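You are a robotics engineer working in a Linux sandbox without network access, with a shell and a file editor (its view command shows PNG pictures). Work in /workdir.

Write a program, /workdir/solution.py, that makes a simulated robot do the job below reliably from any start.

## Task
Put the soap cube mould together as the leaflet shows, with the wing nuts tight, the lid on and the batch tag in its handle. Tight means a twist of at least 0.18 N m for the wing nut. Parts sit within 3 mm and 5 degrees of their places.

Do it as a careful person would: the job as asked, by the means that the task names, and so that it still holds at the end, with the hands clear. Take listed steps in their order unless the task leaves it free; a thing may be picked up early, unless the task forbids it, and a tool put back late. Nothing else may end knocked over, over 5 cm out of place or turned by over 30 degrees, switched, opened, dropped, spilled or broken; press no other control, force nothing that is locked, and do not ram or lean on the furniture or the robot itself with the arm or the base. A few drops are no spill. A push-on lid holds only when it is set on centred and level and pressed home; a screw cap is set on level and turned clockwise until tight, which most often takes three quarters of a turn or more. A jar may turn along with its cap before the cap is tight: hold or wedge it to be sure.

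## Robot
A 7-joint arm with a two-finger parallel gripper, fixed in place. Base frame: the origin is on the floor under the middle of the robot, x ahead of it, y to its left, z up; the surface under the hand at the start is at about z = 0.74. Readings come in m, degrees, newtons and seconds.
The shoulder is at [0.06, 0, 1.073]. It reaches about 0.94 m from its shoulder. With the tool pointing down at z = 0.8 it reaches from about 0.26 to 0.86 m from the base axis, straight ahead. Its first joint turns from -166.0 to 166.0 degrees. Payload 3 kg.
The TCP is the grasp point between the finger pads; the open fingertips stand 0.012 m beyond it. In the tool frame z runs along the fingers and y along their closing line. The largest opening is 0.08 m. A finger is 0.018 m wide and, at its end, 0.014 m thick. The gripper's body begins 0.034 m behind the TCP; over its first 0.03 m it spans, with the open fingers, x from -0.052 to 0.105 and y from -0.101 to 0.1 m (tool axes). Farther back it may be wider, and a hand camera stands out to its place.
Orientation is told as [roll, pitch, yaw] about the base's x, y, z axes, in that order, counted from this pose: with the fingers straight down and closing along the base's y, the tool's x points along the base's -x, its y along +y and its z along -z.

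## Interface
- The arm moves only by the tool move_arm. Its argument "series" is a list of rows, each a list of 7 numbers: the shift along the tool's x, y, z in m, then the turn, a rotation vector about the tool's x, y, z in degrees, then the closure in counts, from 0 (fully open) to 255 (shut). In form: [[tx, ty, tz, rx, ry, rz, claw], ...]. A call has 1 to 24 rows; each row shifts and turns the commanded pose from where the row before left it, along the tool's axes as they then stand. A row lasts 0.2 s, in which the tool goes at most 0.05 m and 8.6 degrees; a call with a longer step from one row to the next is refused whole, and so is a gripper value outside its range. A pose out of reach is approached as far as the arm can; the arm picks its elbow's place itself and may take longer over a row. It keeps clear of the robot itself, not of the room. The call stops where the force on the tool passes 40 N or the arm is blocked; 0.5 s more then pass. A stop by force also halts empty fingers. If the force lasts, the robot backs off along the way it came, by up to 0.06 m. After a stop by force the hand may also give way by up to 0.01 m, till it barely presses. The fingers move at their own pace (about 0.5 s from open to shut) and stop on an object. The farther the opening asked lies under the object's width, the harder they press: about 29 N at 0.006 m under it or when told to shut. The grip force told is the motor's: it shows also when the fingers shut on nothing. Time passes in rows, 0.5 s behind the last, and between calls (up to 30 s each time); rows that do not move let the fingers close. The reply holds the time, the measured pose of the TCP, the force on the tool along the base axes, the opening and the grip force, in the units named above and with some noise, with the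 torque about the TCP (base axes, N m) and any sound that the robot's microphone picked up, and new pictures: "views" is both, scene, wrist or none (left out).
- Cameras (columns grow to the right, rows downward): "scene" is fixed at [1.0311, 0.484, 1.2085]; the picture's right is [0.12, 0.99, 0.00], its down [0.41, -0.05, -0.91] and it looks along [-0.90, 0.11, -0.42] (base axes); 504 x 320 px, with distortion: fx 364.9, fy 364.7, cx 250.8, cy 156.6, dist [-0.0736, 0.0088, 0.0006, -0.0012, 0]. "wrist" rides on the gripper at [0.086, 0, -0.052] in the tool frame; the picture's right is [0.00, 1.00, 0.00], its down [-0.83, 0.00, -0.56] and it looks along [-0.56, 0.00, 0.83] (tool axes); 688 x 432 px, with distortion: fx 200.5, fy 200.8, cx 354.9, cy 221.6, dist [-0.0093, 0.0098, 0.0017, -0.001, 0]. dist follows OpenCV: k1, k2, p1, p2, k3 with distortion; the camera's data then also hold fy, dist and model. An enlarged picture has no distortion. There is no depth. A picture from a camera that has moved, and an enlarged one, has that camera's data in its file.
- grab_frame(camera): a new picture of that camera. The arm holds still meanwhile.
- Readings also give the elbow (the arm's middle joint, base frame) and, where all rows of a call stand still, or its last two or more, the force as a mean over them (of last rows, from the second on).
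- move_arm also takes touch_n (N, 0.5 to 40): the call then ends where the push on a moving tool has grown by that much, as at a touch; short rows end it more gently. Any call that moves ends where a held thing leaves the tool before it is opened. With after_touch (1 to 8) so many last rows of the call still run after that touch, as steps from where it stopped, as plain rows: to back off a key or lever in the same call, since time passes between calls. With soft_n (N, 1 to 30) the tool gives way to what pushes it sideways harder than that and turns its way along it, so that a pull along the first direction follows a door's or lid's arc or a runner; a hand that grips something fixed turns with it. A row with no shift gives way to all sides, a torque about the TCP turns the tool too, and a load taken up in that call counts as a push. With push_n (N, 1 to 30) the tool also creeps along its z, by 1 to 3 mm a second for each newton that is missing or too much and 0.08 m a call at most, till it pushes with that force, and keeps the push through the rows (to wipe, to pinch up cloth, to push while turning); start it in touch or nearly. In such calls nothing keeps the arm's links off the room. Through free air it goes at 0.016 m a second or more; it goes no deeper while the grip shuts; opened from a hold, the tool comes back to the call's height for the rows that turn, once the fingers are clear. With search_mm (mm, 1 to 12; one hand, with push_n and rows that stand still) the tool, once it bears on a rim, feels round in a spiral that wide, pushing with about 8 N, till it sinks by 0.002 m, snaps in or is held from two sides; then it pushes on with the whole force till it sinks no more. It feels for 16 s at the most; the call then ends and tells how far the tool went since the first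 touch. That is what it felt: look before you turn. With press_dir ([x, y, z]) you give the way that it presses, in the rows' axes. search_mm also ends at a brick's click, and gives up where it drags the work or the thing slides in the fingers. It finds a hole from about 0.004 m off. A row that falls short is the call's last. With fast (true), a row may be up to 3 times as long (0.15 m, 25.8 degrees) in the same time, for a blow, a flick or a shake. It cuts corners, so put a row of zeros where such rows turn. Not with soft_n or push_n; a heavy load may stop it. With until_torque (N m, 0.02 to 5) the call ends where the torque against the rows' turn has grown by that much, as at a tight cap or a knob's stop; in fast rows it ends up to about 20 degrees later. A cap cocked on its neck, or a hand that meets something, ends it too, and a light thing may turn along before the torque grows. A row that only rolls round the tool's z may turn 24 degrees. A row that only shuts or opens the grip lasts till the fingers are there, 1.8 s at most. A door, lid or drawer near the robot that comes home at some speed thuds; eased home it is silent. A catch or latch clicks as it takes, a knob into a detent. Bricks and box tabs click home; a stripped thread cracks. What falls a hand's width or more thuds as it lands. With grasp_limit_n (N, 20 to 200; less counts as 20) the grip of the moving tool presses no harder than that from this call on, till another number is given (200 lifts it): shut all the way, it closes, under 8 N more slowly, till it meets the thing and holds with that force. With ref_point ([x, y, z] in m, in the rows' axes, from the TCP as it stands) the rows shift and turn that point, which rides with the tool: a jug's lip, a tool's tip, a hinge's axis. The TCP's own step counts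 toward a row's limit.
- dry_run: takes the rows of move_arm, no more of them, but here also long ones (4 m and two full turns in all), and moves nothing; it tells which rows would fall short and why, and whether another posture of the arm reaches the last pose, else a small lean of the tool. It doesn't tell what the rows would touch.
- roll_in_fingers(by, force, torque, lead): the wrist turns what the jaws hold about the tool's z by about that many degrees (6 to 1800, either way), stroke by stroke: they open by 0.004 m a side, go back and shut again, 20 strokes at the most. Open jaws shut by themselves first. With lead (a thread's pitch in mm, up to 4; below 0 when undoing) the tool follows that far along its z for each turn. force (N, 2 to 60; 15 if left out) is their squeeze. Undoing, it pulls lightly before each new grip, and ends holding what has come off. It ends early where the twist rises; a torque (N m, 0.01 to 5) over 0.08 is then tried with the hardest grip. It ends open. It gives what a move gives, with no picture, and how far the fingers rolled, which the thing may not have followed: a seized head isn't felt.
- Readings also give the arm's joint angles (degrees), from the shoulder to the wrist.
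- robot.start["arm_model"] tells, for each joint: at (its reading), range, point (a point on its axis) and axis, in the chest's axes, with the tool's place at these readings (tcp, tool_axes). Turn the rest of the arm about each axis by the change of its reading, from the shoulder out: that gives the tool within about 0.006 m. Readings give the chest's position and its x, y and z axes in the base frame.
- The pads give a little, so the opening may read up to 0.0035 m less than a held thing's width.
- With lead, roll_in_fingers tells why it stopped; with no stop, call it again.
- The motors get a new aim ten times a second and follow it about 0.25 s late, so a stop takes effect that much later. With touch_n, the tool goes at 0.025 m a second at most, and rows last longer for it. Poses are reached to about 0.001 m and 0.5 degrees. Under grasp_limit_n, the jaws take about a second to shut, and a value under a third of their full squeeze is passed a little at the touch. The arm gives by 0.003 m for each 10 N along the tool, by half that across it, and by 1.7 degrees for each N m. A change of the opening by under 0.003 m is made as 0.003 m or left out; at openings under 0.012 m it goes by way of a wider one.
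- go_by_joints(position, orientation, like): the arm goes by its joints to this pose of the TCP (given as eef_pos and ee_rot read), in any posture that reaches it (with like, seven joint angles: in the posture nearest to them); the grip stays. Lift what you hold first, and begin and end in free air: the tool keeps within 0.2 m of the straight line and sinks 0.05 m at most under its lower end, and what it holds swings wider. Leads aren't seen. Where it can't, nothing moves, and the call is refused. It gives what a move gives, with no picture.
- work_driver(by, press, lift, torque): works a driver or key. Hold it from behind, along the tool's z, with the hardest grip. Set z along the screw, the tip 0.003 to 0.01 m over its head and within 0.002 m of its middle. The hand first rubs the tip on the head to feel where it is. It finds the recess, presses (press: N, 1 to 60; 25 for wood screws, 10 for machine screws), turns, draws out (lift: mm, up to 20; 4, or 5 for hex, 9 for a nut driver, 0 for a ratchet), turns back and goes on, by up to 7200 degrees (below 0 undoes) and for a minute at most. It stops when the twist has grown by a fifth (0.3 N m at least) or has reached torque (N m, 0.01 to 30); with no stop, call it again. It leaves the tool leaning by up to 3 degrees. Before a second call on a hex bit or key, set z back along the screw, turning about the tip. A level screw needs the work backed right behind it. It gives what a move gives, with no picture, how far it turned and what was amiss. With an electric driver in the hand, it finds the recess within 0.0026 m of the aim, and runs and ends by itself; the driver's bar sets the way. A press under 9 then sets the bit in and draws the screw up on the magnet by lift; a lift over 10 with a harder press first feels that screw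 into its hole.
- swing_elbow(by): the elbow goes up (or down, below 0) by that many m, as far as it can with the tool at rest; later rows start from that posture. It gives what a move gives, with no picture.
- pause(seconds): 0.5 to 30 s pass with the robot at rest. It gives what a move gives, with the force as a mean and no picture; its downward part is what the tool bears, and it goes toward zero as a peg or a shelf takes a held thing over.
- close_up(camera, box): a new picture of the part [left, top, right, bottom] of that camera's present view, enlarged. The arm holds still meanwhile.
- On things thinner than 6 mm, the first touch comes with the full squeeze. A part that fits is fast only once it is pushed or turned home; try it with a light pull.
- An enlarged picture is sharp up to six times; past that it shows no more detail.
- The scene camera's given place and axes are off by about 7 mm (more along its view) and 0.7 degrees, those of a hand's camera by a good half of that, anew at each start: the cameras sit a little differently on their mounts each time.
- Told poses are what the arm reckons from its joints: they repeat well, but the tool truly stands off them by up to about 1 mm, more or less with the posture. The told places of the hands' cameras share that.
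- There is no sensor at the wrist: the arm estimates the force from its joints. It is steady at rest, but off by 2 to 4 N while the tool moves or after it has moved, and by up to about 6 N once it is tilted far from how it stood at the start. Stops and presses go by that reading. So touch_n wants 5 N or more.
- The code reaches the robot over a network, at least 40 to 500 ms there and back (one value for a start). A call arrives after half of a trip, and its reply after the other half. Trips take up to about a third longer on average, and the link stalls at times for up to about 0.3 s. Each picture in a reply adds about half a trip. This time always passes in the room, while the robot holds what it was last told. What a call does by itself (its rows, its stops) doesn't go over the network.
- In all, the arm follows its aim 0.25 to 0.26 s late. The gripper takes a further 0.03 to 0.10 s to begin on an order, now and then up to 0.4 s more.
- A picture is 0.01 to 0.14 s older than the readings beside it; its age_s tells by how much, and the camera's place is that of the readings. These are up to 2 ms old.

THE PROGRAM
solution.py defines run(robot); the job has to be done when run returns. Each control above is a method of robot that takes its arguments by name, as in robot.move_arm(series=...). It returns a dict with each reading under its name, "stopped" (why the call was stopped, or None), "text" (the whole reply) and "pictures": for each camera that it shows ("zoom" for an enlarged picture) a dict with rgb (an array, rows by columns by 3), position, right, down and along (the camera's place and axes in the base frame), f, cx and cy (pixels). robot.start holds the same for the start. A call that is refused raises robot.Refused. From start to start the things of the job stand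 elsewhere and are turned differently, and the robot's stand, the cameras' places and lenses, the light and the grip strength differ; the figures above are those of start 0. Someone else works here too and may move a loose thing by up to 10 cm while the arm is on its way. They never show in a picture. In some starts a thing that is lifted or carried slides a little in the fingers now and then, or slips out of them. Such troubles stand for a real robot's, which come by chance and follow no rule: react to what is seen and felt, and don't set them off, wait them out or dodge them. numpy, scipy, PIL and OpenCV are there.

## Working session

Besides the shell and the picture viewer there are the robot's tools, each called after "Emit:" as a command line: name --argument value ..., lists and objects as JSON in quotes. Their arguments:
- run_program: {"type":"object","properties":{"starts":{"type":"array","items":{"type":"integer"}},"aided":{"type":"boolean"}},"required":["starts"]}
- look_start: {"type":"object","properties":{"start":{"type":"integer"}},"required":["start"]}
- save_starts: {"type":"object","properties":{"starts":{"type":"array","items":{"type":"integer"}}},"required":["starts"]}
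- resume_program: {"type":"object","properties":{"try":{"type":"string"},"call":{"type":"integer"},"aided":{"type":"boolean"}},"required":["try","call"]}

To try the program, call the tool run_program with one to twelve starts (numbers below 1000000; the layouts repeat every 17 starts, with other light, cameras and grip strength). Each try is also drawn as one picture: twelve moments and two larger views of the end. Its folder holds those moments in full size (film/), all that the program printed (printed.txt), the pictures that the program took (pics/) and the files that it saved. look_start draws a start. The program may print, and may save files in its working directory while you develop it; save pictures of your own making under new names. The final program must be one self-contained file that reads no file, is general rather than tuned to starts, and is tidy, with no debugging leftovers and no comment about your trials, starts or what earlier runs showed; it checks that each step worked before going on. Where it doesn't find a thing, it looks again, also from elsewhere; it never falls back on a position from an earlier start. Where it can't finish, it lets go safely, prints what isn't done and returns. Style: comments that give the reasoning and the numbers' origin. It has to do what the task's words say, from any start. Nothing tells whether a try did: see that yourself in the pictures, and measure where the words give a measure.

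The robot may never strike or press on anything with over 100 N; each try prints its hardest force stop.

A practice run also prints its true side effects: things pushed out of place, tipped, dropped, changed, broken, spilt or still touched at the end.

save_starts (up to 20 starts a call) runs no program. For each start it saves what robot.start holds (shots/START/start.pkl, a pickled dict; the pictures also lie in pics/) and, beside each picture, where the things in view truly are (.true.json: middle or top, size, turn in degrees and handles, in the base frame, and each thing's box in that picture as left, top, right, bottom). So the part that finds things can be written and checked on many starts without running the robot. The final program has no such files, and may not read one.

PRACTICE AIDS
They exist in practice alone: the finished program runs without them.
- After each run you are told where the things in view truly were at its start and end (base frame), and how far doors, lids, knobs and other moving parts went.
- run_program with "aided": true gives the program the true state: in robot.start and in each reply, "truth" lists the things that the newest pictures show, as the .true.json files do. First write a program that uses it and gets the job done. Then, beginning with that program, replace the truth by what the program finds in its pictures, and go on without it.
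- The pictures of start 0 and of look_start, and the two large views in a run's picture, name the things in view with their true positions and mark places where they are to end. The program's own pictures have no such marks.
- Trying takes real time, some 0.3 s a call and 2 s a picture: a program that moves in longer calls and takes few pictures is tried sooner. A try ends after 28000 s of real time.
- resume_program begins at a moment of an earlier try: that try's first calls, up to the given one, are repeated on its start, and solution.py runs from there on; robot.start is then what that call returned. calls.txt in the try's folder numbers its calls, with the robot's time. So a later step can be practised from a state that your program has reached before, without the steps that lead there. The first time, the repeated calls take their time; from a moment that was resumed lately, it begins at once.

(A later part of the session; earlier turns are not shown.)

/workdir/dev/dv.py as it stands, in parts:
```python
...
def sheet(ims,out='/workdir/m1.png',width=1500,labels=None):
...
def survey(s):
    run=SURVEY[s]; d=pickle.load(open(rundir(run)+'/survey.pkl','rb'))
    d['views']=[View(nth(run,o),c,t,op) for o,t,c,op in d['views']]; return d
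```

```bash
cd /workdir && cat src/g_job.py dev/x_aided.py dev/x_boot.py dev/x_t.py dev/build.py dev/dv.py
```

```text
# ----------------------------------------------------------------------------------------- the job

class Bench:
    """What is known of the things on the table, and the looks that keep that up to date."""

    def __init__(self, arm):
        self.arm, self.base = arm, None
        self.loose = []  # parts on the table, in the robot's frame
        self.built = []  # parts in the mould, in the base's frame

    def mould(self, base=None):
        base = self.base if base is None else base
        return [Part(BASE, base), *(Part(part.shape, base @ part.place) for part in self.built)]

    def outline(self):
        return apply(self.base, BASE.corners())

    def calibrate(self):
        """Six views of the base, turned and leaning against each other, show how the hand camera sits."""
        arm, views = self.arm, []
        for yaw, lean, slant in ((0, 0, 20), (0, 20, 0), (90, -20, 42), (90, 0, 20), (180, 20, 0), (180, 0, 20)):
            arm.fly(arm.viewpoint(self.base[:3, 3], yaw_of(self.base) + yaw, 0.26, lean, slant))
            arm.rows([np.zeros(6)])
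            views.append(arm.look(self.outline()))
        base, arm.mount = calibrate(views, self.base, arm.mount)
        self.base = standing(base[:3, 3], yaw_of(base))
        view = arm.look_from_room(apply(self.base, 1.3 * BASE.corners()))
        spread = (0.01, 0.01, 0.01, 0.7, 0.7, 0.7)
        fit = fit_part(Part(BASE, self.base), [view], spread, (0.025, 0.025, 0.02, 0, 0, 0))
        fit = fit_part(Part(BASE, fit.place), [view], spread, (0.004, 0.004, 0.004, 0, 0, 1.5))
        dbg('room camera', mmdeg(to_step(inv(self.base) @ fit.place)), fit.support)
        if fit.support > 0.4:
            arm.room_camera = self.base @ inv(fit.place) @ arm.room_camera

    def look_at_mould(self, part):
        """Both cameras on the mould and one more part; each sees well across the other's line of sight."""
        points = np.concatenate([self.outline(), part.corners()])
        return [self.arm.look(points), self.arm.look_from_room(points)]

    def fit_mould(self, views, freedom):
        """Fits the mould and one more part together, so that the cameras' errors cancel between them."""
        mould = self.mould()
        freedoms = [Freedom(mould, (0.003, 0.003, 0.001, 0.15, 0.15, 1), (0.004, 0.004, 0, 0, 0, 1))]
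        freedoms += [Freedom(mould + freedom.parts, (0.001, 0.001, 0.001, 0.15, 0.15, 0.15), view=view) for view in views[1:]]
        # Built parts have some 0.6 mm of play.
        freedoms += [Freedom([part], (0.3 * MM, 0.3 * MM, 0, 0, 0, 0.12)) for part in mould[1:]]
        fit = Fit(views, [*freedoms, freedom])
        dbg('  mould', mmdeg(freedoms[0].step), fit.support_of(mould), '| part', mmdeg(freedom.step), fit.support_of(freedom.parts), fit.found(freedom.parts))
        if fit.support_of(mould) < 0.35:
            raise Trouble('the mould is not where it was')
        return fit

    def adopt(self, fit):
        """Keeps what a fit found of the mould. Returns the base as the hand camera saw it; the height
        and level that are kept are the calibrated ones."""
        base = fit.place
        for part, seen in zip(self.built, fit.parts[1:]):
            part.place = inv(base) @ fit.place_of(seen)
        self.base = standing((*base[:2, 3], self.base[2, 3]), yaw_of(base))
        return base

    def target(self, seat):
        """The seat on the base, with each of its ends carried along by the guide that is nearest to it."""
        guides = [part for part in self.built if part.shape is seat.guide]
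        if not guides:
            return seat.place
        ends = apply(seat.place, np.outer((-0.5, 0.5), (seat.shape.size[0], 0, 0)))
        for end in ends:
            guide = min(guides, key=lambda part: np.linalg.norm(part.seat[:3, 3] - end))
            end[:] = apply(guide.place @ inv(guide.seat), end)
        return standing((*ends.mean(axis=0)[:2], seat.place[2, 3]), heading(ends[1] - ends[0]))


class Builder:
    """Takes the parts that drop into their seats, and puts them there."""
    TOUCH = 10  # N; the force reading wanders by up to 4 N in a move

    def __init__(self, arm, bench):
        self.arm, self.bench = arm, bench

    def make_room(self):
        """Beside a standing wall the hand can't get down to a bar, so such a bar is laid on the other one first."""
        arm, bench = self.arm, self.bench
        walls = [Part(seat.shape, bench.base @ seat.place) for seat in WALLS_AND_DIVIDERS if seat.shape is LONG_WALL]
        bars = [part for part in bench.loose if part.shape is BAR]
        shut_in = [bar for bar in bars if not any(grasps_on(arm, bar, walls))]
        if len(shut_in) != 1 or len(bars) != 2:
            return
        bar, lower = shut_in[0], next(part for part in bars if part not in shut_in)
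        others = [part for part in bench.loose if part is not bar]
        target = raised(lower.place, BAR_HEIGHT * MM)
        grasp, way = plan(arm, bar, target, BOTH_WAYS, 0, others + bench.mould())
        self.take(bar, grasp, others)
        tool = target @ way @ grasp.tool
        arm.travel(raised(tool, 0.01))
        arm.move(raised(tool, -2 * MM), speed=0.025, touch_n=6)
        arm.jaws(grasp.opening)
        bar.place = target @ way

    def put_in(self, seat):
        bench = self.bench
        target = bench.base @ bench.target(seat)

        def effort(part):
            """The upper of two stacked parts goes first, then the one that needs no turning round, then the nearest."""
            swing = min(abs(wrap(yaw_of(target @ way) - yaw_of(part.place))) for way in seat.ways)
            return -round(part.place[2, 3] / 0.01), swing > 120, distance(part.place, target)

        part = min((part for part in bench.loose if part.shape is seat.shape), key=effort)
        others = [p for p in bench.loose if p is not part]
        grasp, way = plan(self.arm, part, target, seat.ways, seat.entry, others + bench.mould())
        dbg('=====', seat.shape.name, 'grasp', round(grasp.along * 1e3), grasp.pitch, grasp.roll, 'yaw', round(tool_yaw(grasp.at(part.place))), 'way', yaw_of(way), 't', self.arm.reply['t'])
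        in_hand = self.take(part, grasp, others)
        bench.loose.remove(part)
        place = self.insert(seat, way, in_hand)
        self.arm.jaws(grasp.opening)
        self.check(seat, way, place)

    def take(self, part, grasp, others):
        """Returns the part's pose in the tool's frame."""
        arm = self.arm
        arm.travel(arm.within_reach(raised(grasp.at(part.place), 0.06)))
        arm.jaws(0.05)
        view = arm.look(part.corners())
        lean = 3 if part.shape in RACKED else 0.2
        fit = fit_part(part, [view], (0.003, 0.003, 0.7 * MM, lean, 0.2, 1.5), (0.005, 0.005, 0, 0, 0, 2), others)
        dbg('  part ', mmdeg(fit.freedoms[0].step), fit.support, len(fit.weights))
        if fit.support < 0.35:
            raise Trouble(f'the {part.shape.name} is not where it was')
        part.place = standing(fit.place[:3, 3], yaw_of(fit.place))
        tool = grasp.at(part.place)
        arm.jaws(grasp.opening + 0.08 * np.sin(np.radians(abs(grasp.roll))))
        if arm.move(arm.within_reach(tool @ shift(z=-0.025))) or arm.move(tool, speed=0.025, touch_n=self.TOUCH, rest=1):
            raise Trouble(f'the fingers met something beside the {part.shape.name}')
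        arm.jaws(0)
        dbg('  grip', arm.opening * 1e3, arm.reply['gripper_force'], arm.force, arm.torque, mmdeg(to_step(inv(tool) @ arm.tool)))
        arm.move(arm.within_reach(raised(tool, 0.025)), speed=0.04)
        dbg('  lifted', arm.opening * 1e3, arm.force, arm.torque)
        if not max(grasp.width - 3.5 * MM, 0.5 * MM) < arm.opening < grasp.width + 2 * MM:
            raise Trouble(f'the fingers missed the {part.shape.name}')
        return inv(grasp.tool)

    def see_in_hand(self, shape, in_hand):
        """The base as the hand camera sees it, and the held part's pose in the tool's frame.

        Mostly a part is where it was gripped. It can also have slid between the pads; that is only
        believed where it explains clearly more edges.
        """
        bench = self.bench
        views = bench.look_at_mould(Part(shape, self.arm.tool @ in_hand))
        tool = views[0].tool
        held = Part(shape, tool @ in_hand)
        firm = bench.fit_mould(views, Freedom([held], (0.7 * MM, 0.7 * MM, 0.7 * MM, 0.5, 0.4, 0.5), pivot=tool))
        slid = bench.fit_mould(views, Freedom([held], (0.005, 0.7 * MM, 0.005, 0.5, 4, 0.5), (0.008, 0, 0.008, 0, 5, 0), tool))
        fit = slid if slid.found([held])[0] > 1.05 * firm.found([held])[0] + 2 else firm
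        return bench.adopt(fit), inv(tool) @ fit.place_of(held)

    def insert(self, seat, way, in_hand):
        """Lowers the held part into its seat. Returns its place there."""
        arm, bench = self.arm, self.bench

        def tool_over(base, height):
            return base @ raised(bench.target(seat) @ way, height) @ inv(in_hand)

        arm.travel(arm.within_reach(tool_over(bench.base, seat.entry + 0.02)))
        for attempt in range(3):
            base, in_hand = self.see_in_hand(seat.shape, in_hand)
            arm.move(tool_over(base, seat.entry + 0.003), speed=0.06, rest=1)
            arm.settle(tool_over(base, seat.entry + 0.003))
            down = shift(*(-(seat.entry + 0.006) * base[:3, 2])) @ arm.aim
            arm.move(down, speed=0.025, touch_n=self.TOUCH)
            place = inv(base) @ arm.tool @ in_hand
            dbg('  down ', mmdeg(to_step(inv(bench.target(seat) @ way) @ place)), arm.force, arm.torque)
            if place[2, 3] - seat.place[2, 3] < 2 * MM:
                return place
            arm.move(arm.within_reach(tool_over(base, seat.entry + 0.01)), speed=0.05, rest=1)
        raise Trouble(f'the {seat.shape.name} would not go in')

    def check(self, seat, way, place):
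        arm, bench = self.arm, self.bench
        arm.move(arm.within_reach(raised(arm.aim, 0.03)), arm.overhead(arm.aim), rest=1)
        part = Part(seat.shape, bench.base @ bench.target(seat) @ way)
        fit = bench.fit_mould([arm.look(bench.outline())], Freedom([part], (0.001, 0.001, 0.001, 0.7, 0.7, 0.5)))
        found = inv(bench.adopt(fit)) @ fit.place_of(part)
        dbg('  check', mmdeg(to_step(inv(seat.place @ way) @ found)))
        bench.built.append(Part(seat.shape, standing((*found[:2, 3], seat.place[2, 3]), yaw_of(found)), seat.place @ way))
SH={'long mould wall':LONG_WALL,'short mould wall':SHORT_WALL,'long divider':LONG_DIVIDER,'short divider':SHORT_DIVIDER,'clamp bar':BAR,'mould lid':LID,'batch tag':TAG,'wing nut':NUT}
def aided_bench(robot,arm):
    bench=Bench(arm); T=robot.start['truth']
    b=[t for t in T if t['name']=='cube mould base'][0]
    bench.base=standing((*b['centre'][:2],.769),b['yaw'])
    for t in T:
        if t['name'] in SH:
            s=SH[t['name']]; c=np.array(t['centre'])-(0,0,s.size[2]/2)
            bench.loose.append(Part(s,standing(c,t['yaw']-(90 if s is BAR else 0))))
    return bench
def run(robot):
    arm=Arm(robot); bench=aided_bench(robot,arm); z=bench.base[2,3]
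    bench.calibrate()
    for p in bench.loose: p.place=raised(p.place,bench.base[2,3]-z)
    B=Builder(arm,bench)
    try:
        B.make_room()
        for seat in WALLS_AND_DIVIDERS+BARS: B.put_in(seat)
    finally:
        _pk.dump((arm.mount,arm.room_camera,bench.base,[(p.shape.name,p.place,p.seat) for p in bench.built],[(p.shape.name,p.place) for p in bench.loose]),open('state.pkl','wb'))
def boot(robot):
    st=_pk.loads(EMB['start']); now=robot.start
    st['pictures']['wrist']['rgb']=np.zeros((432,688,3)); st['pictures']['scene']['rgb']=np.zeros((320,504,3))
    robot.start=st; arm=Arm(robot); arm._read(now); arm.aim=arm.tool
    arm.mount,arm.room_camera,base,built,loose=_pk.loads(EMB['state'])
    S={s.name:s for s in (BASE,LONG_WALL,SHORT_WALL,LONG_DIVIDER,SHORT_DIVIDER,BAR,LID,TAG,NUT)}
    bench=Bench(arm); bench.base=base; bench.built=[Part(S[n],p,s) for n,p,s in built]; bench.loose=[Part(S[n],p) for n,p in loose]
    return arm,bench
def rep(arm,tag): dbg(tag,arm.tool[:3,3]*1e3,round(tool_yaw(arm.tool),1),'j7',arm.joints[6],arm.force,arm.torque,arm.opening*1e3,arm.reply['t'],[l[:150] for l in arm.reply['text'].split('\n')[1:] if not l.startswith(('eef','ee_','wrist_','grip','joint','elbow','chest','stops so','mean'))] or '')
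def run(robot):
    arm,bench=boot(robot); arm.claw=121
    seat=bench.base@NUTS[3].place; pts=apply(seat,2*NUT.corners()); c=np.array([.2908,.5997,seat[2,3]])
    T=lambda h,y:tool_pose(c+(0,0,h),y)
    arm.rows([np.array([0,0,0,0,0,-20.])]*2+[np.zeros(6)]); arm.move(T(.046,-49)); arm.jaws(.0195)
    arm.follow([T(.046,y) for y in np.linspace(-49,181,11)[1:]],rest=1)
    for k in range(16):
        arm.move(T(.0223,181),speed=.025,touch_n=8); rep(arm,'down')
        st=arm.follow([T(.0223,y) for y in np.linspace(181,-29,10)[1:]],until_torque=.3); rep(arm,'turned')
        if st: break
        arm.follow([T(.0223,-24),T(.046,-24)]+[T(.046,y) for y in np.linspace(-24,181,10)[1:]],rest=1)
        if k%4==0: arm.look_from_room(pts)
    arm.rows([np.zeros(6)]*3); rep(arm,'rest'); arm.look_from_room(pts)
"""build.py [extra.py] [--embed name=file.pkl] : dev build (with recorder); build.py --final : clean build"""
import sys,glob,re,base64,zlib,pickle
src=''.join(open(f).read() for f in sorted(glob.glob('/workdir/src/*.py')))
if '--final' in sys.argv:
    out=[l for l in src.split('\n') if not l.strip().startswith('dbg(')]
    src='\n'.join(out).rstrip('\n')+'\n'
else:
    src+='\nimport base64 as _b64, zlib as _zl\nEMB={}\n'
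    for f in sys.argv[1:]:
        if '=' in f:
            n,p=f.split('=')
            if ':' in p: p,k=p.split(':'); raw=pickle.load(open(p,'rb'))[int(k)]
            else: raw=open(p,'rb').read()
            src+=f"EMB[{n!r}]=_zl.decompress(_b64.b64decode({base64.b64encode(zlib.compress(raw)).decode()!r}))\n"
        else: src+='\n'+open(f).read()
    src+=open('/workdir/dev/rec.py').read()
compile(src,'solution.py','exec'); open('/workdir/solution.py','w').write(src)
import sys,pickle,glob,json,time,os
for f in sorted(glob.glob('/workdir/src/*.py')): exec(compile(open(f).read(),f,'exec'))
from PIL import Image, ImageDraw
np.set_printoptions(precision=2,suppress=True,linewidth=170)
MT=pose((.086,-.0016,-.0518),Rotation.from_matrix(np.array([[0,1,0],[-.827,0,-.5622],[-.5622,0,.827]]).T).as_matrix())
def overlay(view,things,others=(),scale=2,crop=False,hand=False,gain=1.):
    im=cv2.resize(np.clip(view.rgb*gain,0,255).astype(np.uint8),None,fx=scale,fy=scale,interpolation=cv2.INTER_CUBIC)
    if hand and len(view.hand):
        u,v=np.meshgrid(np.arange(0,view.extent[0],4),np.arange(0,view.extent[1],4)); uv=np.c_[u.ravel(),v.ravel()]
        P=apply(view.camera,np.c_[(uv-view.centre)/view.focal,np.ones(len(uv))])
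        for q in uv[view.hidden(P,view.hand)]: cv2.circle(im,tuple(int(a) for a in (q+.5)*scale),1,(255,0,255),-1)
    e=Edges(view,things,others,.001) if things else None
    if e is not None and len(e.points):
        g,w=e.match(np.zeros(len(e.points)),np.hypot(1,.4*MM/e.pixel_size))
        for p,n,ww in zip(e.pixels,e.normals,w):
            t=np.array([n[1],-n[0]])*2.5/scale; a=((p-t+.5)*scale-.5)*16; b=((p+t+.5)*scale-.5)*16
            cv2.line(im,tuple(int(x) for x in a),tuple(int(x) for x in b),(0,255,0) if ww>.5 else (255,255,0) if ww>.15 else (255,0,0),1,cv2.LINE_AA,4)
        if crop:
            lo=np.maximum((e.pixels.min(0)-15)*scale,0).astype(int); hi=((e.pixels.max(0)+15)*scale).astype(int); im=im[lo[1]:hi[1],lo[0]:hi[0]]
    return im
def sheet(ims,out='/workdir/m1.png',width=1500,labels=None):
    x=y=h=0; pos=[]
    for i in ims:
        if x+i.shape[1]>width and x>0: x=0;y+=h+3;h=0
        pos.append((x,y)); x+=i.shape[1]+3; h=max(h,i.shape[0])
    W=Image.new('RGB',(max(p[0]+i.shape[1] for p,i in zip(pos,ims)),y+h)); d=ImageDraw.Draw(W)
    for k,(p,i) in enumerate(zip(pos,ims)):
        W.paste(Image.fromarray(np.ascontiguousarray(i).astype(np.uint8)),p)
        if labels: d.text((p[0]+2,p[1]+2),str(labels[k]),fill=(255,255,0))
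    W.save(out)
def mmdeg(step): return np.array(step)*[1e3,1e3,1e3,1,1,1]
def dbg(*a): print(*a)
def load(run,idx):
    "picture dict of call idx in a run folder"
    f=glob.glob(f'/workdir/runs/{run}/pics/{idx:03d}_*.json')[-1]; d=json.load(open(f)); d['rgb']=np.array(Image.open(f[:-5]+'.png').convert('RGB')); return d
def zooms(run): return [int(os.path.basename(f)[:3]) for f in sorted(glob.glob(f'/workdir/runs/{run}/pics/*_zoom.json'))]
def pics(run): return [int(os.path.basename(f)[:3]) for f in sorted(glob.glob(f'/workdir/runs/{run}/pics/*.json'))]
SHN={s.name:s for s in (BASE,LONG_WALL,SHORT_WALL,LONG_DIVIDER,SHORT_DIVIDER,BAR,LID,TAG,NUT)}
def rundir(run): return sorted(glob.glob(f'/workdir/runs/{run}*'))[0]
def nth(run,k):
    f=sorted(glob.glob(rundir(run)+'/pics/*_zoom.json'),key=lambda f:int(os.path.basename(f).split('_')[0]))[k]; d=json.load(open(f)); d['rgb']=np.array(Image.open(f[:-5]+'.png').convert('RGB')); return d
def fits(run): return pickle.load(open(rundir(run)+'/fits.pkl','rb'))
def refit(run,k):
    "views, freedoms, others of a recorded fit"
    f=fits(run)[k]; P=[Part(SHN[n],p) for n,p in f['parts']]; V=[View(nth(run,o),c,t,op) for o,c,t,op in f['views']]
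    return V,[Freedom([P[i] for i in idx],sp,se,pv,None if v is None else V[v]) for idx,sp,se,pv,v,_ in f['freedoms']],[Part(SHN[n],p) for n,p in f['others']]
def show_fit(fit,scale=1.5,gain=1.2,crop=False):
    return [overlay(v,[Part(p.shape,fit.place_of(p,v)) for p in fit.parts],fit.others,scale=scale,gain=gain,crop=crop) for v in fit.views]
SURVEY={s:(f'013_start{s}' if s in (1,2,5,6,7) else f'014_start{s}') for s in range(17)}
def survey(s):
    run=SURVEY[s]; d=pickle.load(open(rundir(run)+'/survey.pkl','rb'))
    d['views']=[View(nth(run,o),c,t,op) for o,t,c,op in d['views']]; return d
```

```bash
cd /workdir && cat dev/rec.py dev/x_survey.py dev/t10.py dev/t8.py dev/log.py dev/sf.py; head -60 truth_list.txt; ls shots/0 shots/0/pics; ls runs
```

```text
# ---- development recorder (not part of the final program)
import pickle as _pk, traceback as _tb, time as _tm
class Recorder:
    def __init__(s,robot):
        s.r=robot; s.Refused=robot.Refused; s.start=robot.start; s.log=[('start',{},s._strip(robot.start))]; s.n=0; s.fits=[]
    def _strip(s,rep):
        d=dict(rep); d['pictures']={k:{a:b for a,b in p.items() if a!='rgb'} for k,p in rep.get('pictures',{}).items()}; return d
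    def __getattr__(s,name):
        def f(**k):
            try: rep=getattr(s.r,name)(**k)
            except s.r.Refused as e:
                s.log.append((name,k,{'refused':str(e)})); raise
            for p in rep.get('pictures',{}).values(): p['ordinal']=s.n; s.n+=1
            s.log.append((name,k,s._strip(rep))); return rep
        return f
    def save(s): _pk.dump(s.log,open('rec.pkl','wb')); _pk.dump(s.fits,open('fits.pkl','wb'))
_REC=None
def dbg(*a):
    np.set_printoptions(precision=2,suppress=True,linewidth=200)
    print(f'[{len(_REC.log)-1}|{len(_REC.fits)-1}]',*[round(float(x),2) if isinstance(x,(float,np.floating)) else x for x in a])
def mmdeg(step): return np.array(step)*[1e3,1e3,1e3,1,1,1]
_vi=View.__init__
def _v(self,picture,camera,tool=None,opening=0.): _vi(self,picture,camera,tool,opening); self.ordinal=picture.get('ordinal'); self._o=opening; self._t=tool
View.__init__=_v
_fi=Fit.__init__
def _f(self,views,freedoms,others=()):
    _fi(self,views,freedoms,others)
    nm=lambda L:[(t.shape.name,t.place.copy()) for t in L]
    _REC.fits.append(dict(parts=nm(self.parts),views=[(v.ordinal,v.camera.copy(),v._t,v._o) for v in views],others=nm(others),support=self.support,call=len(_REC.log)-1,
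        freedoms=[([self.parts.index(p) for p in f.parts],f.spread,f.search,f.pivot,None if f.view is None else views.index(f.view),f.step) for f in freedoms]))
Fit.__init__=_f
_inner=run
def run(robot):
    global _REC
    _REC=Recorder(robot); t0=_tm.time()
    try: _inner(_REC)
    except Exception: print(_tb.format_exc()[-700:])
    finally: _REC.save(); print('real s',round(_tm.time()-t0),'cpu',round(_tm.process_time()))
def run(robot):
    arm=Arm(robot)
    b=[t for t in robot.start['truth'] if t['name']=='cube mould base'][0]
    bear=arm.bearing(arm.tool[:3,3]); out=[]
    def shot(p,yaw,away,half,lean=20):
        T=arm.viewpoint(p,yaw,away,lean,0)
        try: arm.fly(T)
        except Trouble as e: print("X",p); return
        arm.rows([np.zeros(6)])
        v=arm.look(apply(standing(p,yaw),[(i*half[0],j*half[1],0) for i in(-1,1) for j in (-1,1)]))
        out.append((v.ordinal,v.tool,v.camera,v._o)); return v
    for d in (0,):
        p=np.r_[(arm.shoulder+.65*turn('z',bear+d)[:3,0])[:2],TABLE]
        shot(p,bear+d,.45,(.3,.5))
    bench=Bench(arm); bench.base=standing((*b['centre'][:2],.769),b['yaw'])
    bench.calibrate()
    for x in (-.36,-.18,0,.18,.36):
        shot(apply(bench.base,(x,-.07,-.02)),b['yaw']+90,.36,(.25,.4))
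    for x in (.45,.3,.15):
        shot(apply(bench.base,(x,-.19,-.02)),b['yaw']+90,.25,(.09,.14))
    _pk.dump(dict(views=out,mount=arm.mount,base=bench.base,room=arm.room_camera,truth=robot.start['truth']),open('survey.pkl','wb'))
from dv import *
ims=[];lab=[]
for s in range(17):
    d=survey(s); V=d['views'][-3:]
    x,y=np.meshgrid(np.arange(.05,.52,.0007),np.arange(-.11,-.30,-.0007)); P=apply(d['base'],np.stack([x,y,0*x-.018],-1))
    out=np.zeros(P.shape); best=np.full(x.shape,9.)
    for v in V:
        px=v.project(P); dist=np.where(v.inside(px),np.linalg.norm(P-v.eye,axis=-1),9); m=dist<best; out[m]=v.sample(px)[m]; best=np.minimum(best,dist)
    ims.append(np.clip(out*1.2,0,255)); lab.append(s)
sheet(ims,width=2050,labels=lab)
from dv import *
exec(open('/workdir/dev/x_aided.py').read())
class R: pass
for s in range(17):
    r=R(); r.start=pickle.load(open(f'/workdir/shots/{s}/start.pkl','rb')); th={}
    for c in ('scene','wrist'):
        for t in json.load(open(f'/workdir/shots/{s}/pics/000_{c}.true.json'))['things']: th[(t['name'],tuple(t['centre']))]=t
    r.start['truth']=list(th.values())
    arm=Arm(r); bench=aided_bench(r,arm); out=[]; t0=time.time()
    for seat in WALLS_AND_DIVIDERS+BARS+LID_AND_TAG:
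        c=[p for p in bench.loose if p.shape is seat.shape]
        if not c: out.append('missing'); continue
        part=min(c,key=lambda p: distance(p.place,bench.base)); others=[p for p in bench.loose if p is not part]
        try:
            g,way=plan(arm,part,seat,bench.base@seat.place,others,bench.mould()); out.append('.' if g.awkwardness()==0 else f'{seat.shape.name}({g.along*1e3:.0f},{g.pitch},{g.roll})')
        except Trouble as e: way=np.eye(4); out.append('FAIL '+seat.shape.name)
        bench.loose.remove(part); bench.built.append(Part(seat.shape,seat.place@way,seat.place@way))
    print(s,round(time.time()-t0,1),' '.join(out))
"""log.py run a b : calls a..b of a run"""
import pickle,sys,glob,numpy as np
np.set_printoptions(precision=1,suppress=True,linewidth=200)
L=pickle.load(open(sorted(glob.glob(f'/workdir/runs/{sys.argv[1]}*'))[0]+'/rec.pkl','rb'))
for i in range(int(sys.argv[2]),min(len(L),int(sys.argv[3])+1)):
    n,k,r=L[i]; s=''
    if 'series' in k: a=np.array(k['series']); s=f"{len(a)} rows sum {a[:,:3].sum(0)*1e3} {a[:,3:6].sum(0)} claw {a[-1,6]:.0f}"
    o={a:b for a,b in k.items() if a not in('series','like','position','orientation','box')}
    if 'eef_pos' in r: print(i,n,s,o,'->',r['t'],np.array(r['eef_pos'])*1e3,r['ee_rot'],'F',r['wrist_force'],r['wrist_torque'],'w',round(r['gripper_width']*1e3,1),'j7',r['joint angles'][6],[l[:130] for l in r['text'].split('\n')[1:] if not l.startswith(('eef','ee_','wrist_','grip','joint','elbow','chest','stops so'))] or '')
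    else: print(i,n,o,r.get('refused',''))
"""sf.py run scale fit... : overlays of recorded fits (redone with the present code) -> m1.png"""
from dv import *
run=sys.argv[1]; ims=[];lab=[]
for k in sys.argv[3:]:
    g=Fit(*refit(run,int(k))); print(k,[mmdeg(f.step) for f in (g.freedoms[0],g.freedoms[-1])],round(g.support,2))
    ims+=show_fit(g,float(sys.argv[2])); lab+=[f"{k} {g.parts[-1].shape.name} {g.support:.2f}"]*len(g.views)
sheet(ims,width=2100,labels=lab)
===== 0 [0.1502, 0.4441, 1.0718] [0.0, 0.0, -0.1] [77.4, -16.1, 1.1, 136.2, 0.3, 60.0, 78.4] [-0.0001, 0.0, 1.0729] [0.06, 0.0, 0.0] [1.0311 0.484  1.2085] (320, 504, 3) 364.9 200.5 (432, 688, 3)
   batch tag [0.535, 0.49, 0.774] 0.0 0 [0.074, 0.002, 0.05] 
   clamp bar [0.165, 0.473, 0.762] 90.0 0 [0.036, 0.172, 0.01] 
   clamp bar [0.165, 0.535, 0.762] 90.0 0 [0.036, 0.172, 0.01] 
   cube mould base [0.165, 0.67, 0.793] 0.0 0 [0.29, 0.18, 0.088] 
   long divider [0.46, 0.708, 0.771] 0.0 0 [0.207, 0.003, 0.044] 
   long divider [0.46, 0.75, 0.771] 0.0 0 [0.207, 0.003, 0.044] 
   long mould wall [-0.115, 0.51, 0.774] 180.0 0 [0.276, 0.02, 0.05] 
   long mould wall [-0.115, 0.565, 0.774] 0.0 0 [0.276, 0.02, 0.05] 
   mould lid [-0.167, 0.719, 0.767] 18.0 0 [0.209, 0.16, 0.036] 
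   short divider [0.35, 0.605, 0.771] 90.0 0 [0.13, 0.003, 0.044] 
   short divider [0.391, 0.605, 0.771] 90.0 0 [0.13, 0.003, 0.044] 
   short divider [0.432, 0.605, 0.771] 90.0 0 [0.13, 0.003, 0.044] 
   short divider [0.473, 0.605, 0.771] 90.0 0 [0.13, 0.003, 0.044] 
   short mould wall [0.52, 0.605, 0.774] -90.0 0 [0.13, 0.012, 0.05] 
   short mould wall [0.565, 0.605, 0.774] 90.0 0 [0.13, 0.012, 0.05] 
   wing nut [0.452, 0.469, 0.758] 166.0 0 [0.033, 0.017, 0.019] 
===== 1 [0.281, 0.4073, 1.0526] [0.0, 0.0, 0.0] [60.9, -13.2, 0.6, 136.1, 0.2, 57.0, 61.4] [0.0001, -0.0001, 1.0731] [0.06, 0.0, 0.0] [0.9709 0.2181 1.2647] (320, 504, 3) 353.8 200.5 (432, 688, 3)
   batch tag [0.53, 0.443, 0.774] 0.0 0 [0.074, 0.002, 0.05] 
   clamp bar [0.16, 0.425, 0.762] 90.0 0 [0.036, 0.172, 0.01] 
   clamp bar [0.16, 0.487, 0.762] 90.0 0 [0.036, 0.172, 0.01] 
   cube mould base [0.16, 0.622, 0.793] 0.0 0 [0.29, 0.18, 0.088] 
   long divider [0.455, 0.66, 0.771] 0.0 0 [0.207, 0.003, 0.044] 
   long divider [0.455, 0.702, 0.771] 0.0 0 [0.207, 0.003, 0.044] 
   long mould wall [-0.158, 0.519, 0.774] -3.0 0 [0.276, 0.02, 0.05] 
   long mould wall [-0.097, 0.415, 0.774] -8.0 0 [0.276, 0.02, 0.05] 
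   mould lid [-0.13, 0.685, 0.767] -8.0 0 [0.209, 0.16, 0.036] 
   short divider [0.345, 0.557, 0.771] 90.0 0 [0.13, 0.003, 0.044] 
   short divider [0.386, 0.557, 0.771] 90.0 0 [0.13, 0.003, 0.044] 
   short divider [0.427, 0.557, 0.771] 90.0 0 [0.13, 0.003, 0.044] 
   short divider [0.468, 0.557, 0.771] 90.0 0 [0.13, 0.003, 0.044] 
   short mould wall [0.515, 0.557, 0.774] -90.0 0 [0.13, 0.012, 0.05] 
   short mould wall [0.56, 0.558, 0.774] 90.0 0 [0.13, 0.012, 0.05] 
   wing nut [0.347, 0.442, 0.758] -175.0 0 [0.033, 0.017, 0.019] 
===== 2 [0.1363, 0.4092, 1.0125] [-0.1, 0.0, 0.0] [77.9, -18.3, 1.5, 147.6, 0.6, 50.8, 78.9] [-0.0001, -0.0001, 1.0729] [0.06, 0.0, 0.0] [ 0.7574 -0.0725  1.0726] (320, 504, 3) 405.6 200.5 (432, 688, 3)
   batch tag [0.55, 0.531, 0.774] -1.0 0  
   clamp bar [0.18, 0.524, 0.762] 89.0 0  
   clamp bar [0.182, 0.586, 0.762] 89.0 0  
   cube mould base [0.185, 0.721, 0.793] -1.0 0  
   long divider [0.481, 0.751, 0.771] -1.0 0  
   long divider [0.482, 0.793, 0.771] -1.0 0  
   long mould wall [-0.143, 0.581, 0.774] 1.0 0  
   long mould wall [-0.098, 0.623, 0.774] -1.0 0  
   mould lid [-0.099, 0.748, 0.767] -1.0 0  
   short divider [0.368, 0.651, 0.771] 89.0 0  
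   short divider [0.409, 0.65, 0.771] 89.0 0  
   short divider [0.45, 0.649, 0.771] 89.0 0  
   short divider [0.491, 0.648, 0.771] 89.0 0  
   short mould wall [0.538, 0.647, 0.774] -91.0 0  
   short mould wall [0.583, 0.646, 0.774] 89.0 0  
   wing nut [0.471, 0.488, 0.758] -170.0 0  
===== 3 [-0.0733, 0.396, 1.0634] [0.0, 0.0, 0.0] [90.5, -23.1, 17.1, 142.8, 7.7, 59.5, 102.4] [0.0, -0.0001, 1.0731] [0.06, 0.0, 0.0] [1.002  0.4829 1.091 ] (320, 504, 3) 369.9 200.5 (432, 688, 3)
   batch tag [0.482, 0.49, 0.774] -1.0 0  
   clamp bar [0.112, 0.481, 0.762] 89.0 0  
   clamp bar [0.113, 0.543, 0.762] 89.0 0  
   cube mould base [0.116, 0.678, 0.793] -1.0 0  
   long divider [0.412, 0.71, 0.771] -1.0 0  
   long divider [0.413, 0.752, 0.771] -1.0 0  
   long mould wall [-0.21, 0.469, 0.774] 171.0 0  
   long mould wall [-0.166, 0.579, 0.774] -1.0 0  
shots/0:
pics
start.pkl

shots/0/pics:
000_scene.json
000_scene.png
000_scene.true.json
000_wrist.json
000_wrist.png
000_wrist.true.json
002_start1
003_start11
004_start11
005_start0
006_start0
007_start16
007_start9
008_start14
009_start0
010_start0
011_start0
012_start0
013_start1
013_start2
013_start3
013_start4
013_start5
013_start6
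013_start7
013_start8
014_start0
014_start10
014_start11
014_start12
014_start13
014_start14
014_start15
014_start16
014_start3
014_start4
014_start8
014_start9
015_start0
016_start0
017_start0
018_start0
019_start0
```

View /workdir/start0/pics/000_scene.png

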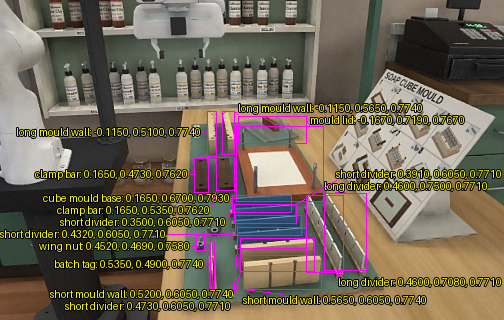

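```bash
cd /workdir/dev && cat > t11.py <<'E'
from dv import *
s=int(sys.argv[1]); d=survey(s)
print(len(d['views']),[ (v.rgb.shape, v.focal[0].round()) for v in d['views']])
sheet([v.rgb for v in d['views']],width=2100,labels=list(range(len(d['views']))))
E
python3 t11.py 3
```

```text
9 [((433, 688, 3), np.float64(239.0)), ((433, 688, 3), np.float64(235.0)), ((433, 688, 3), np.float64(226.0)), ((433, 688, 3), np.float64(226.0)), ((433, 688, 3), np.float64(226.0)), ((433, 688, 3), np.float64(244.0)), ((433, 688, 3), np.float64(516.0)), ((433, 688, 3), np.float64(516.0)), ((433, 688, 3), np.float64(516.0))]
```

View /workdir/m1.png

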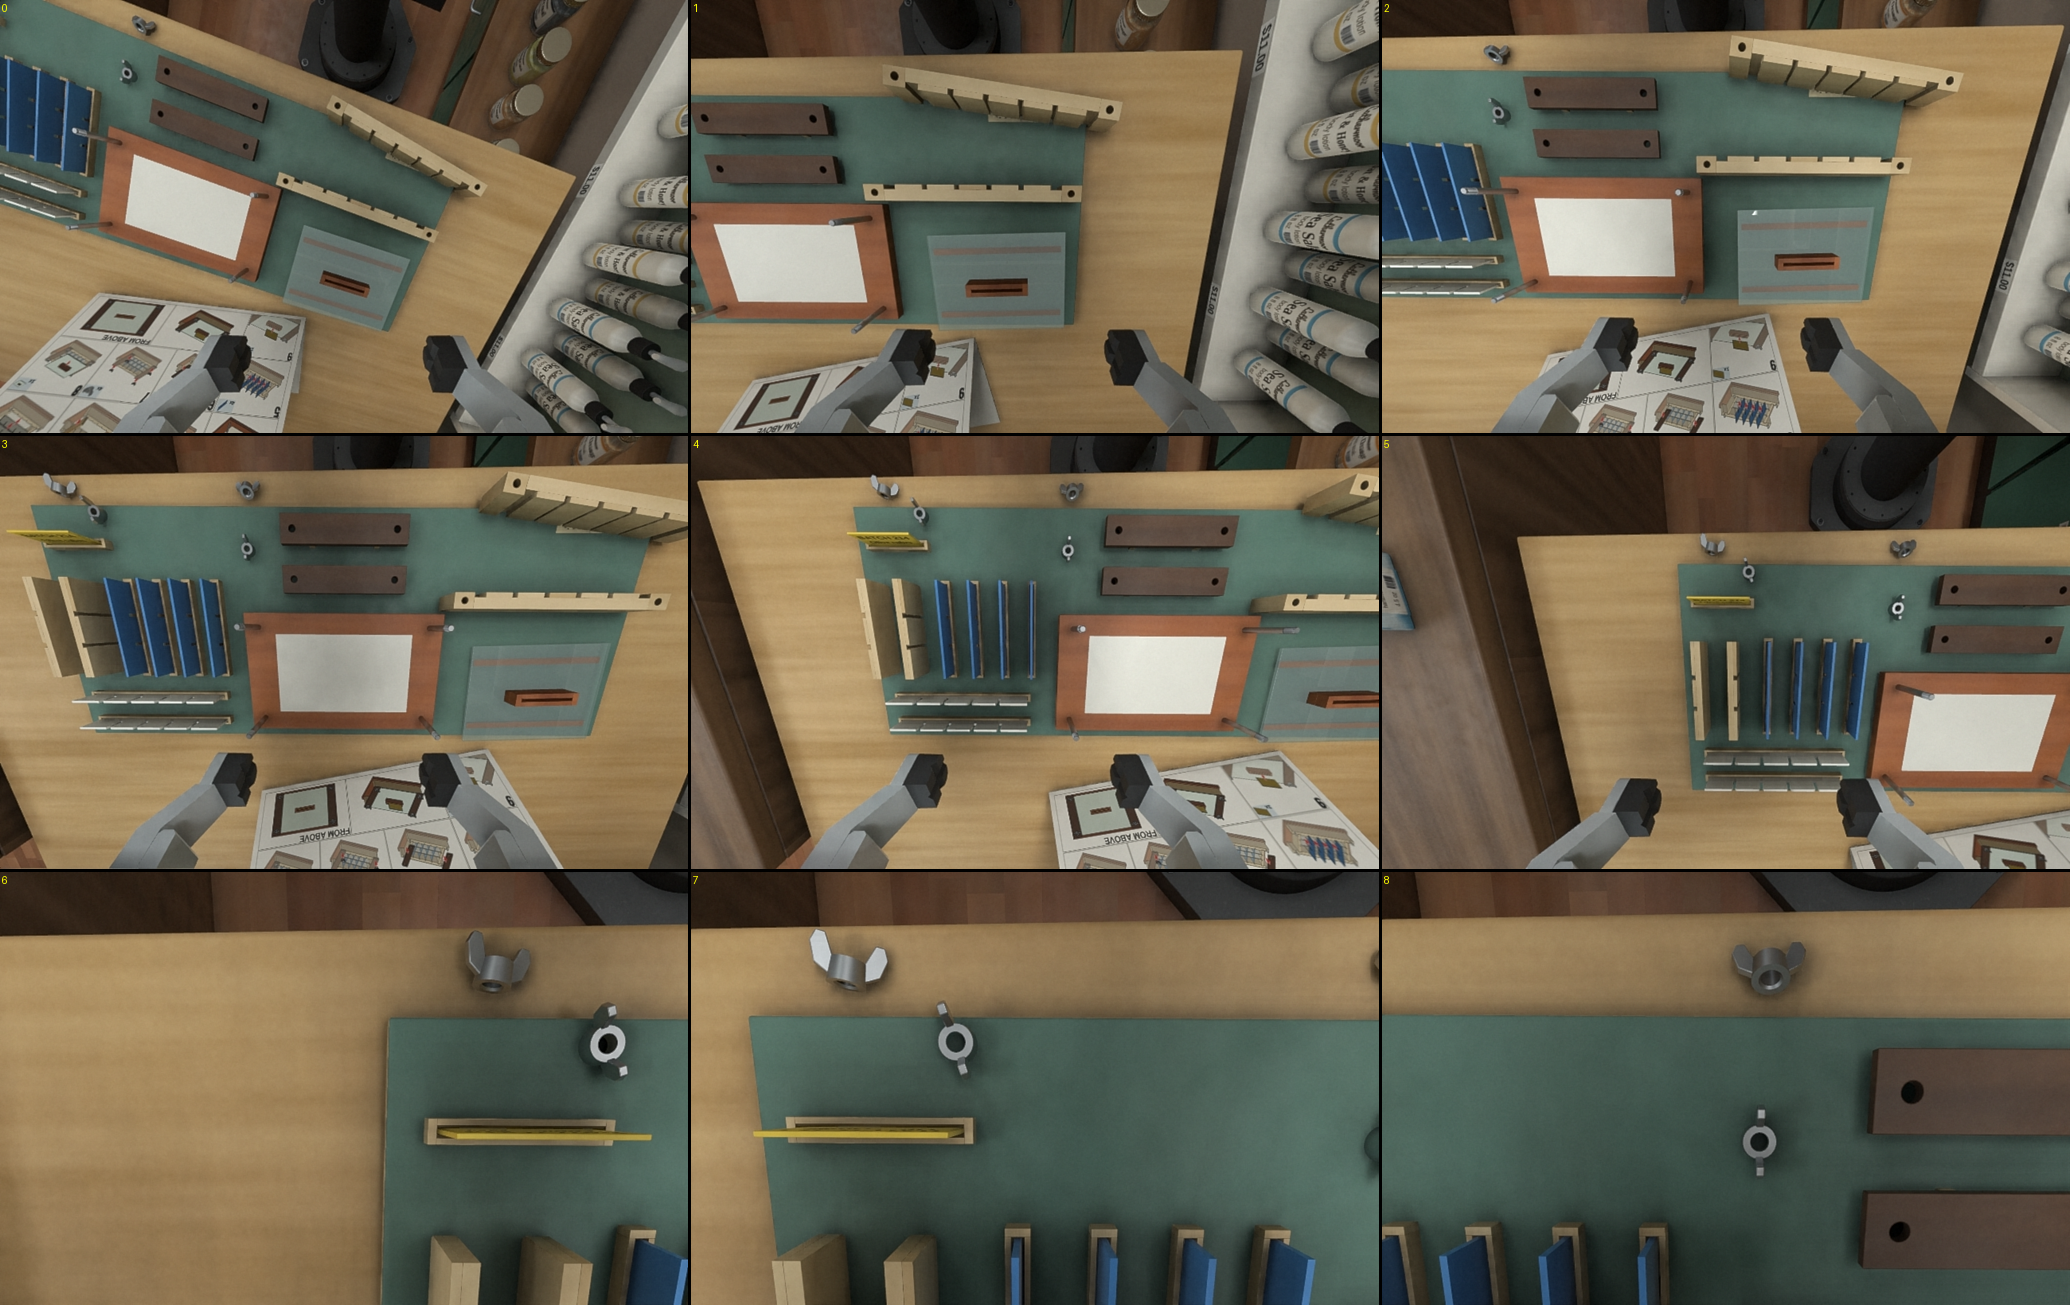

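```bash
cd /workdir/dev && cat > t12.py <<'E'
from dv import *
ims=[]
for s in range(17):
    d=survey(s); ims.append(cv2.resize(d['views'][0].rgb,None,fx=.58,fy=.58,interpolation=cv2.INTER_AREA))
sheet(ims,width=2050,labels=list(range(17)))
E
python3 t12.py
```

```text
(no output)
```

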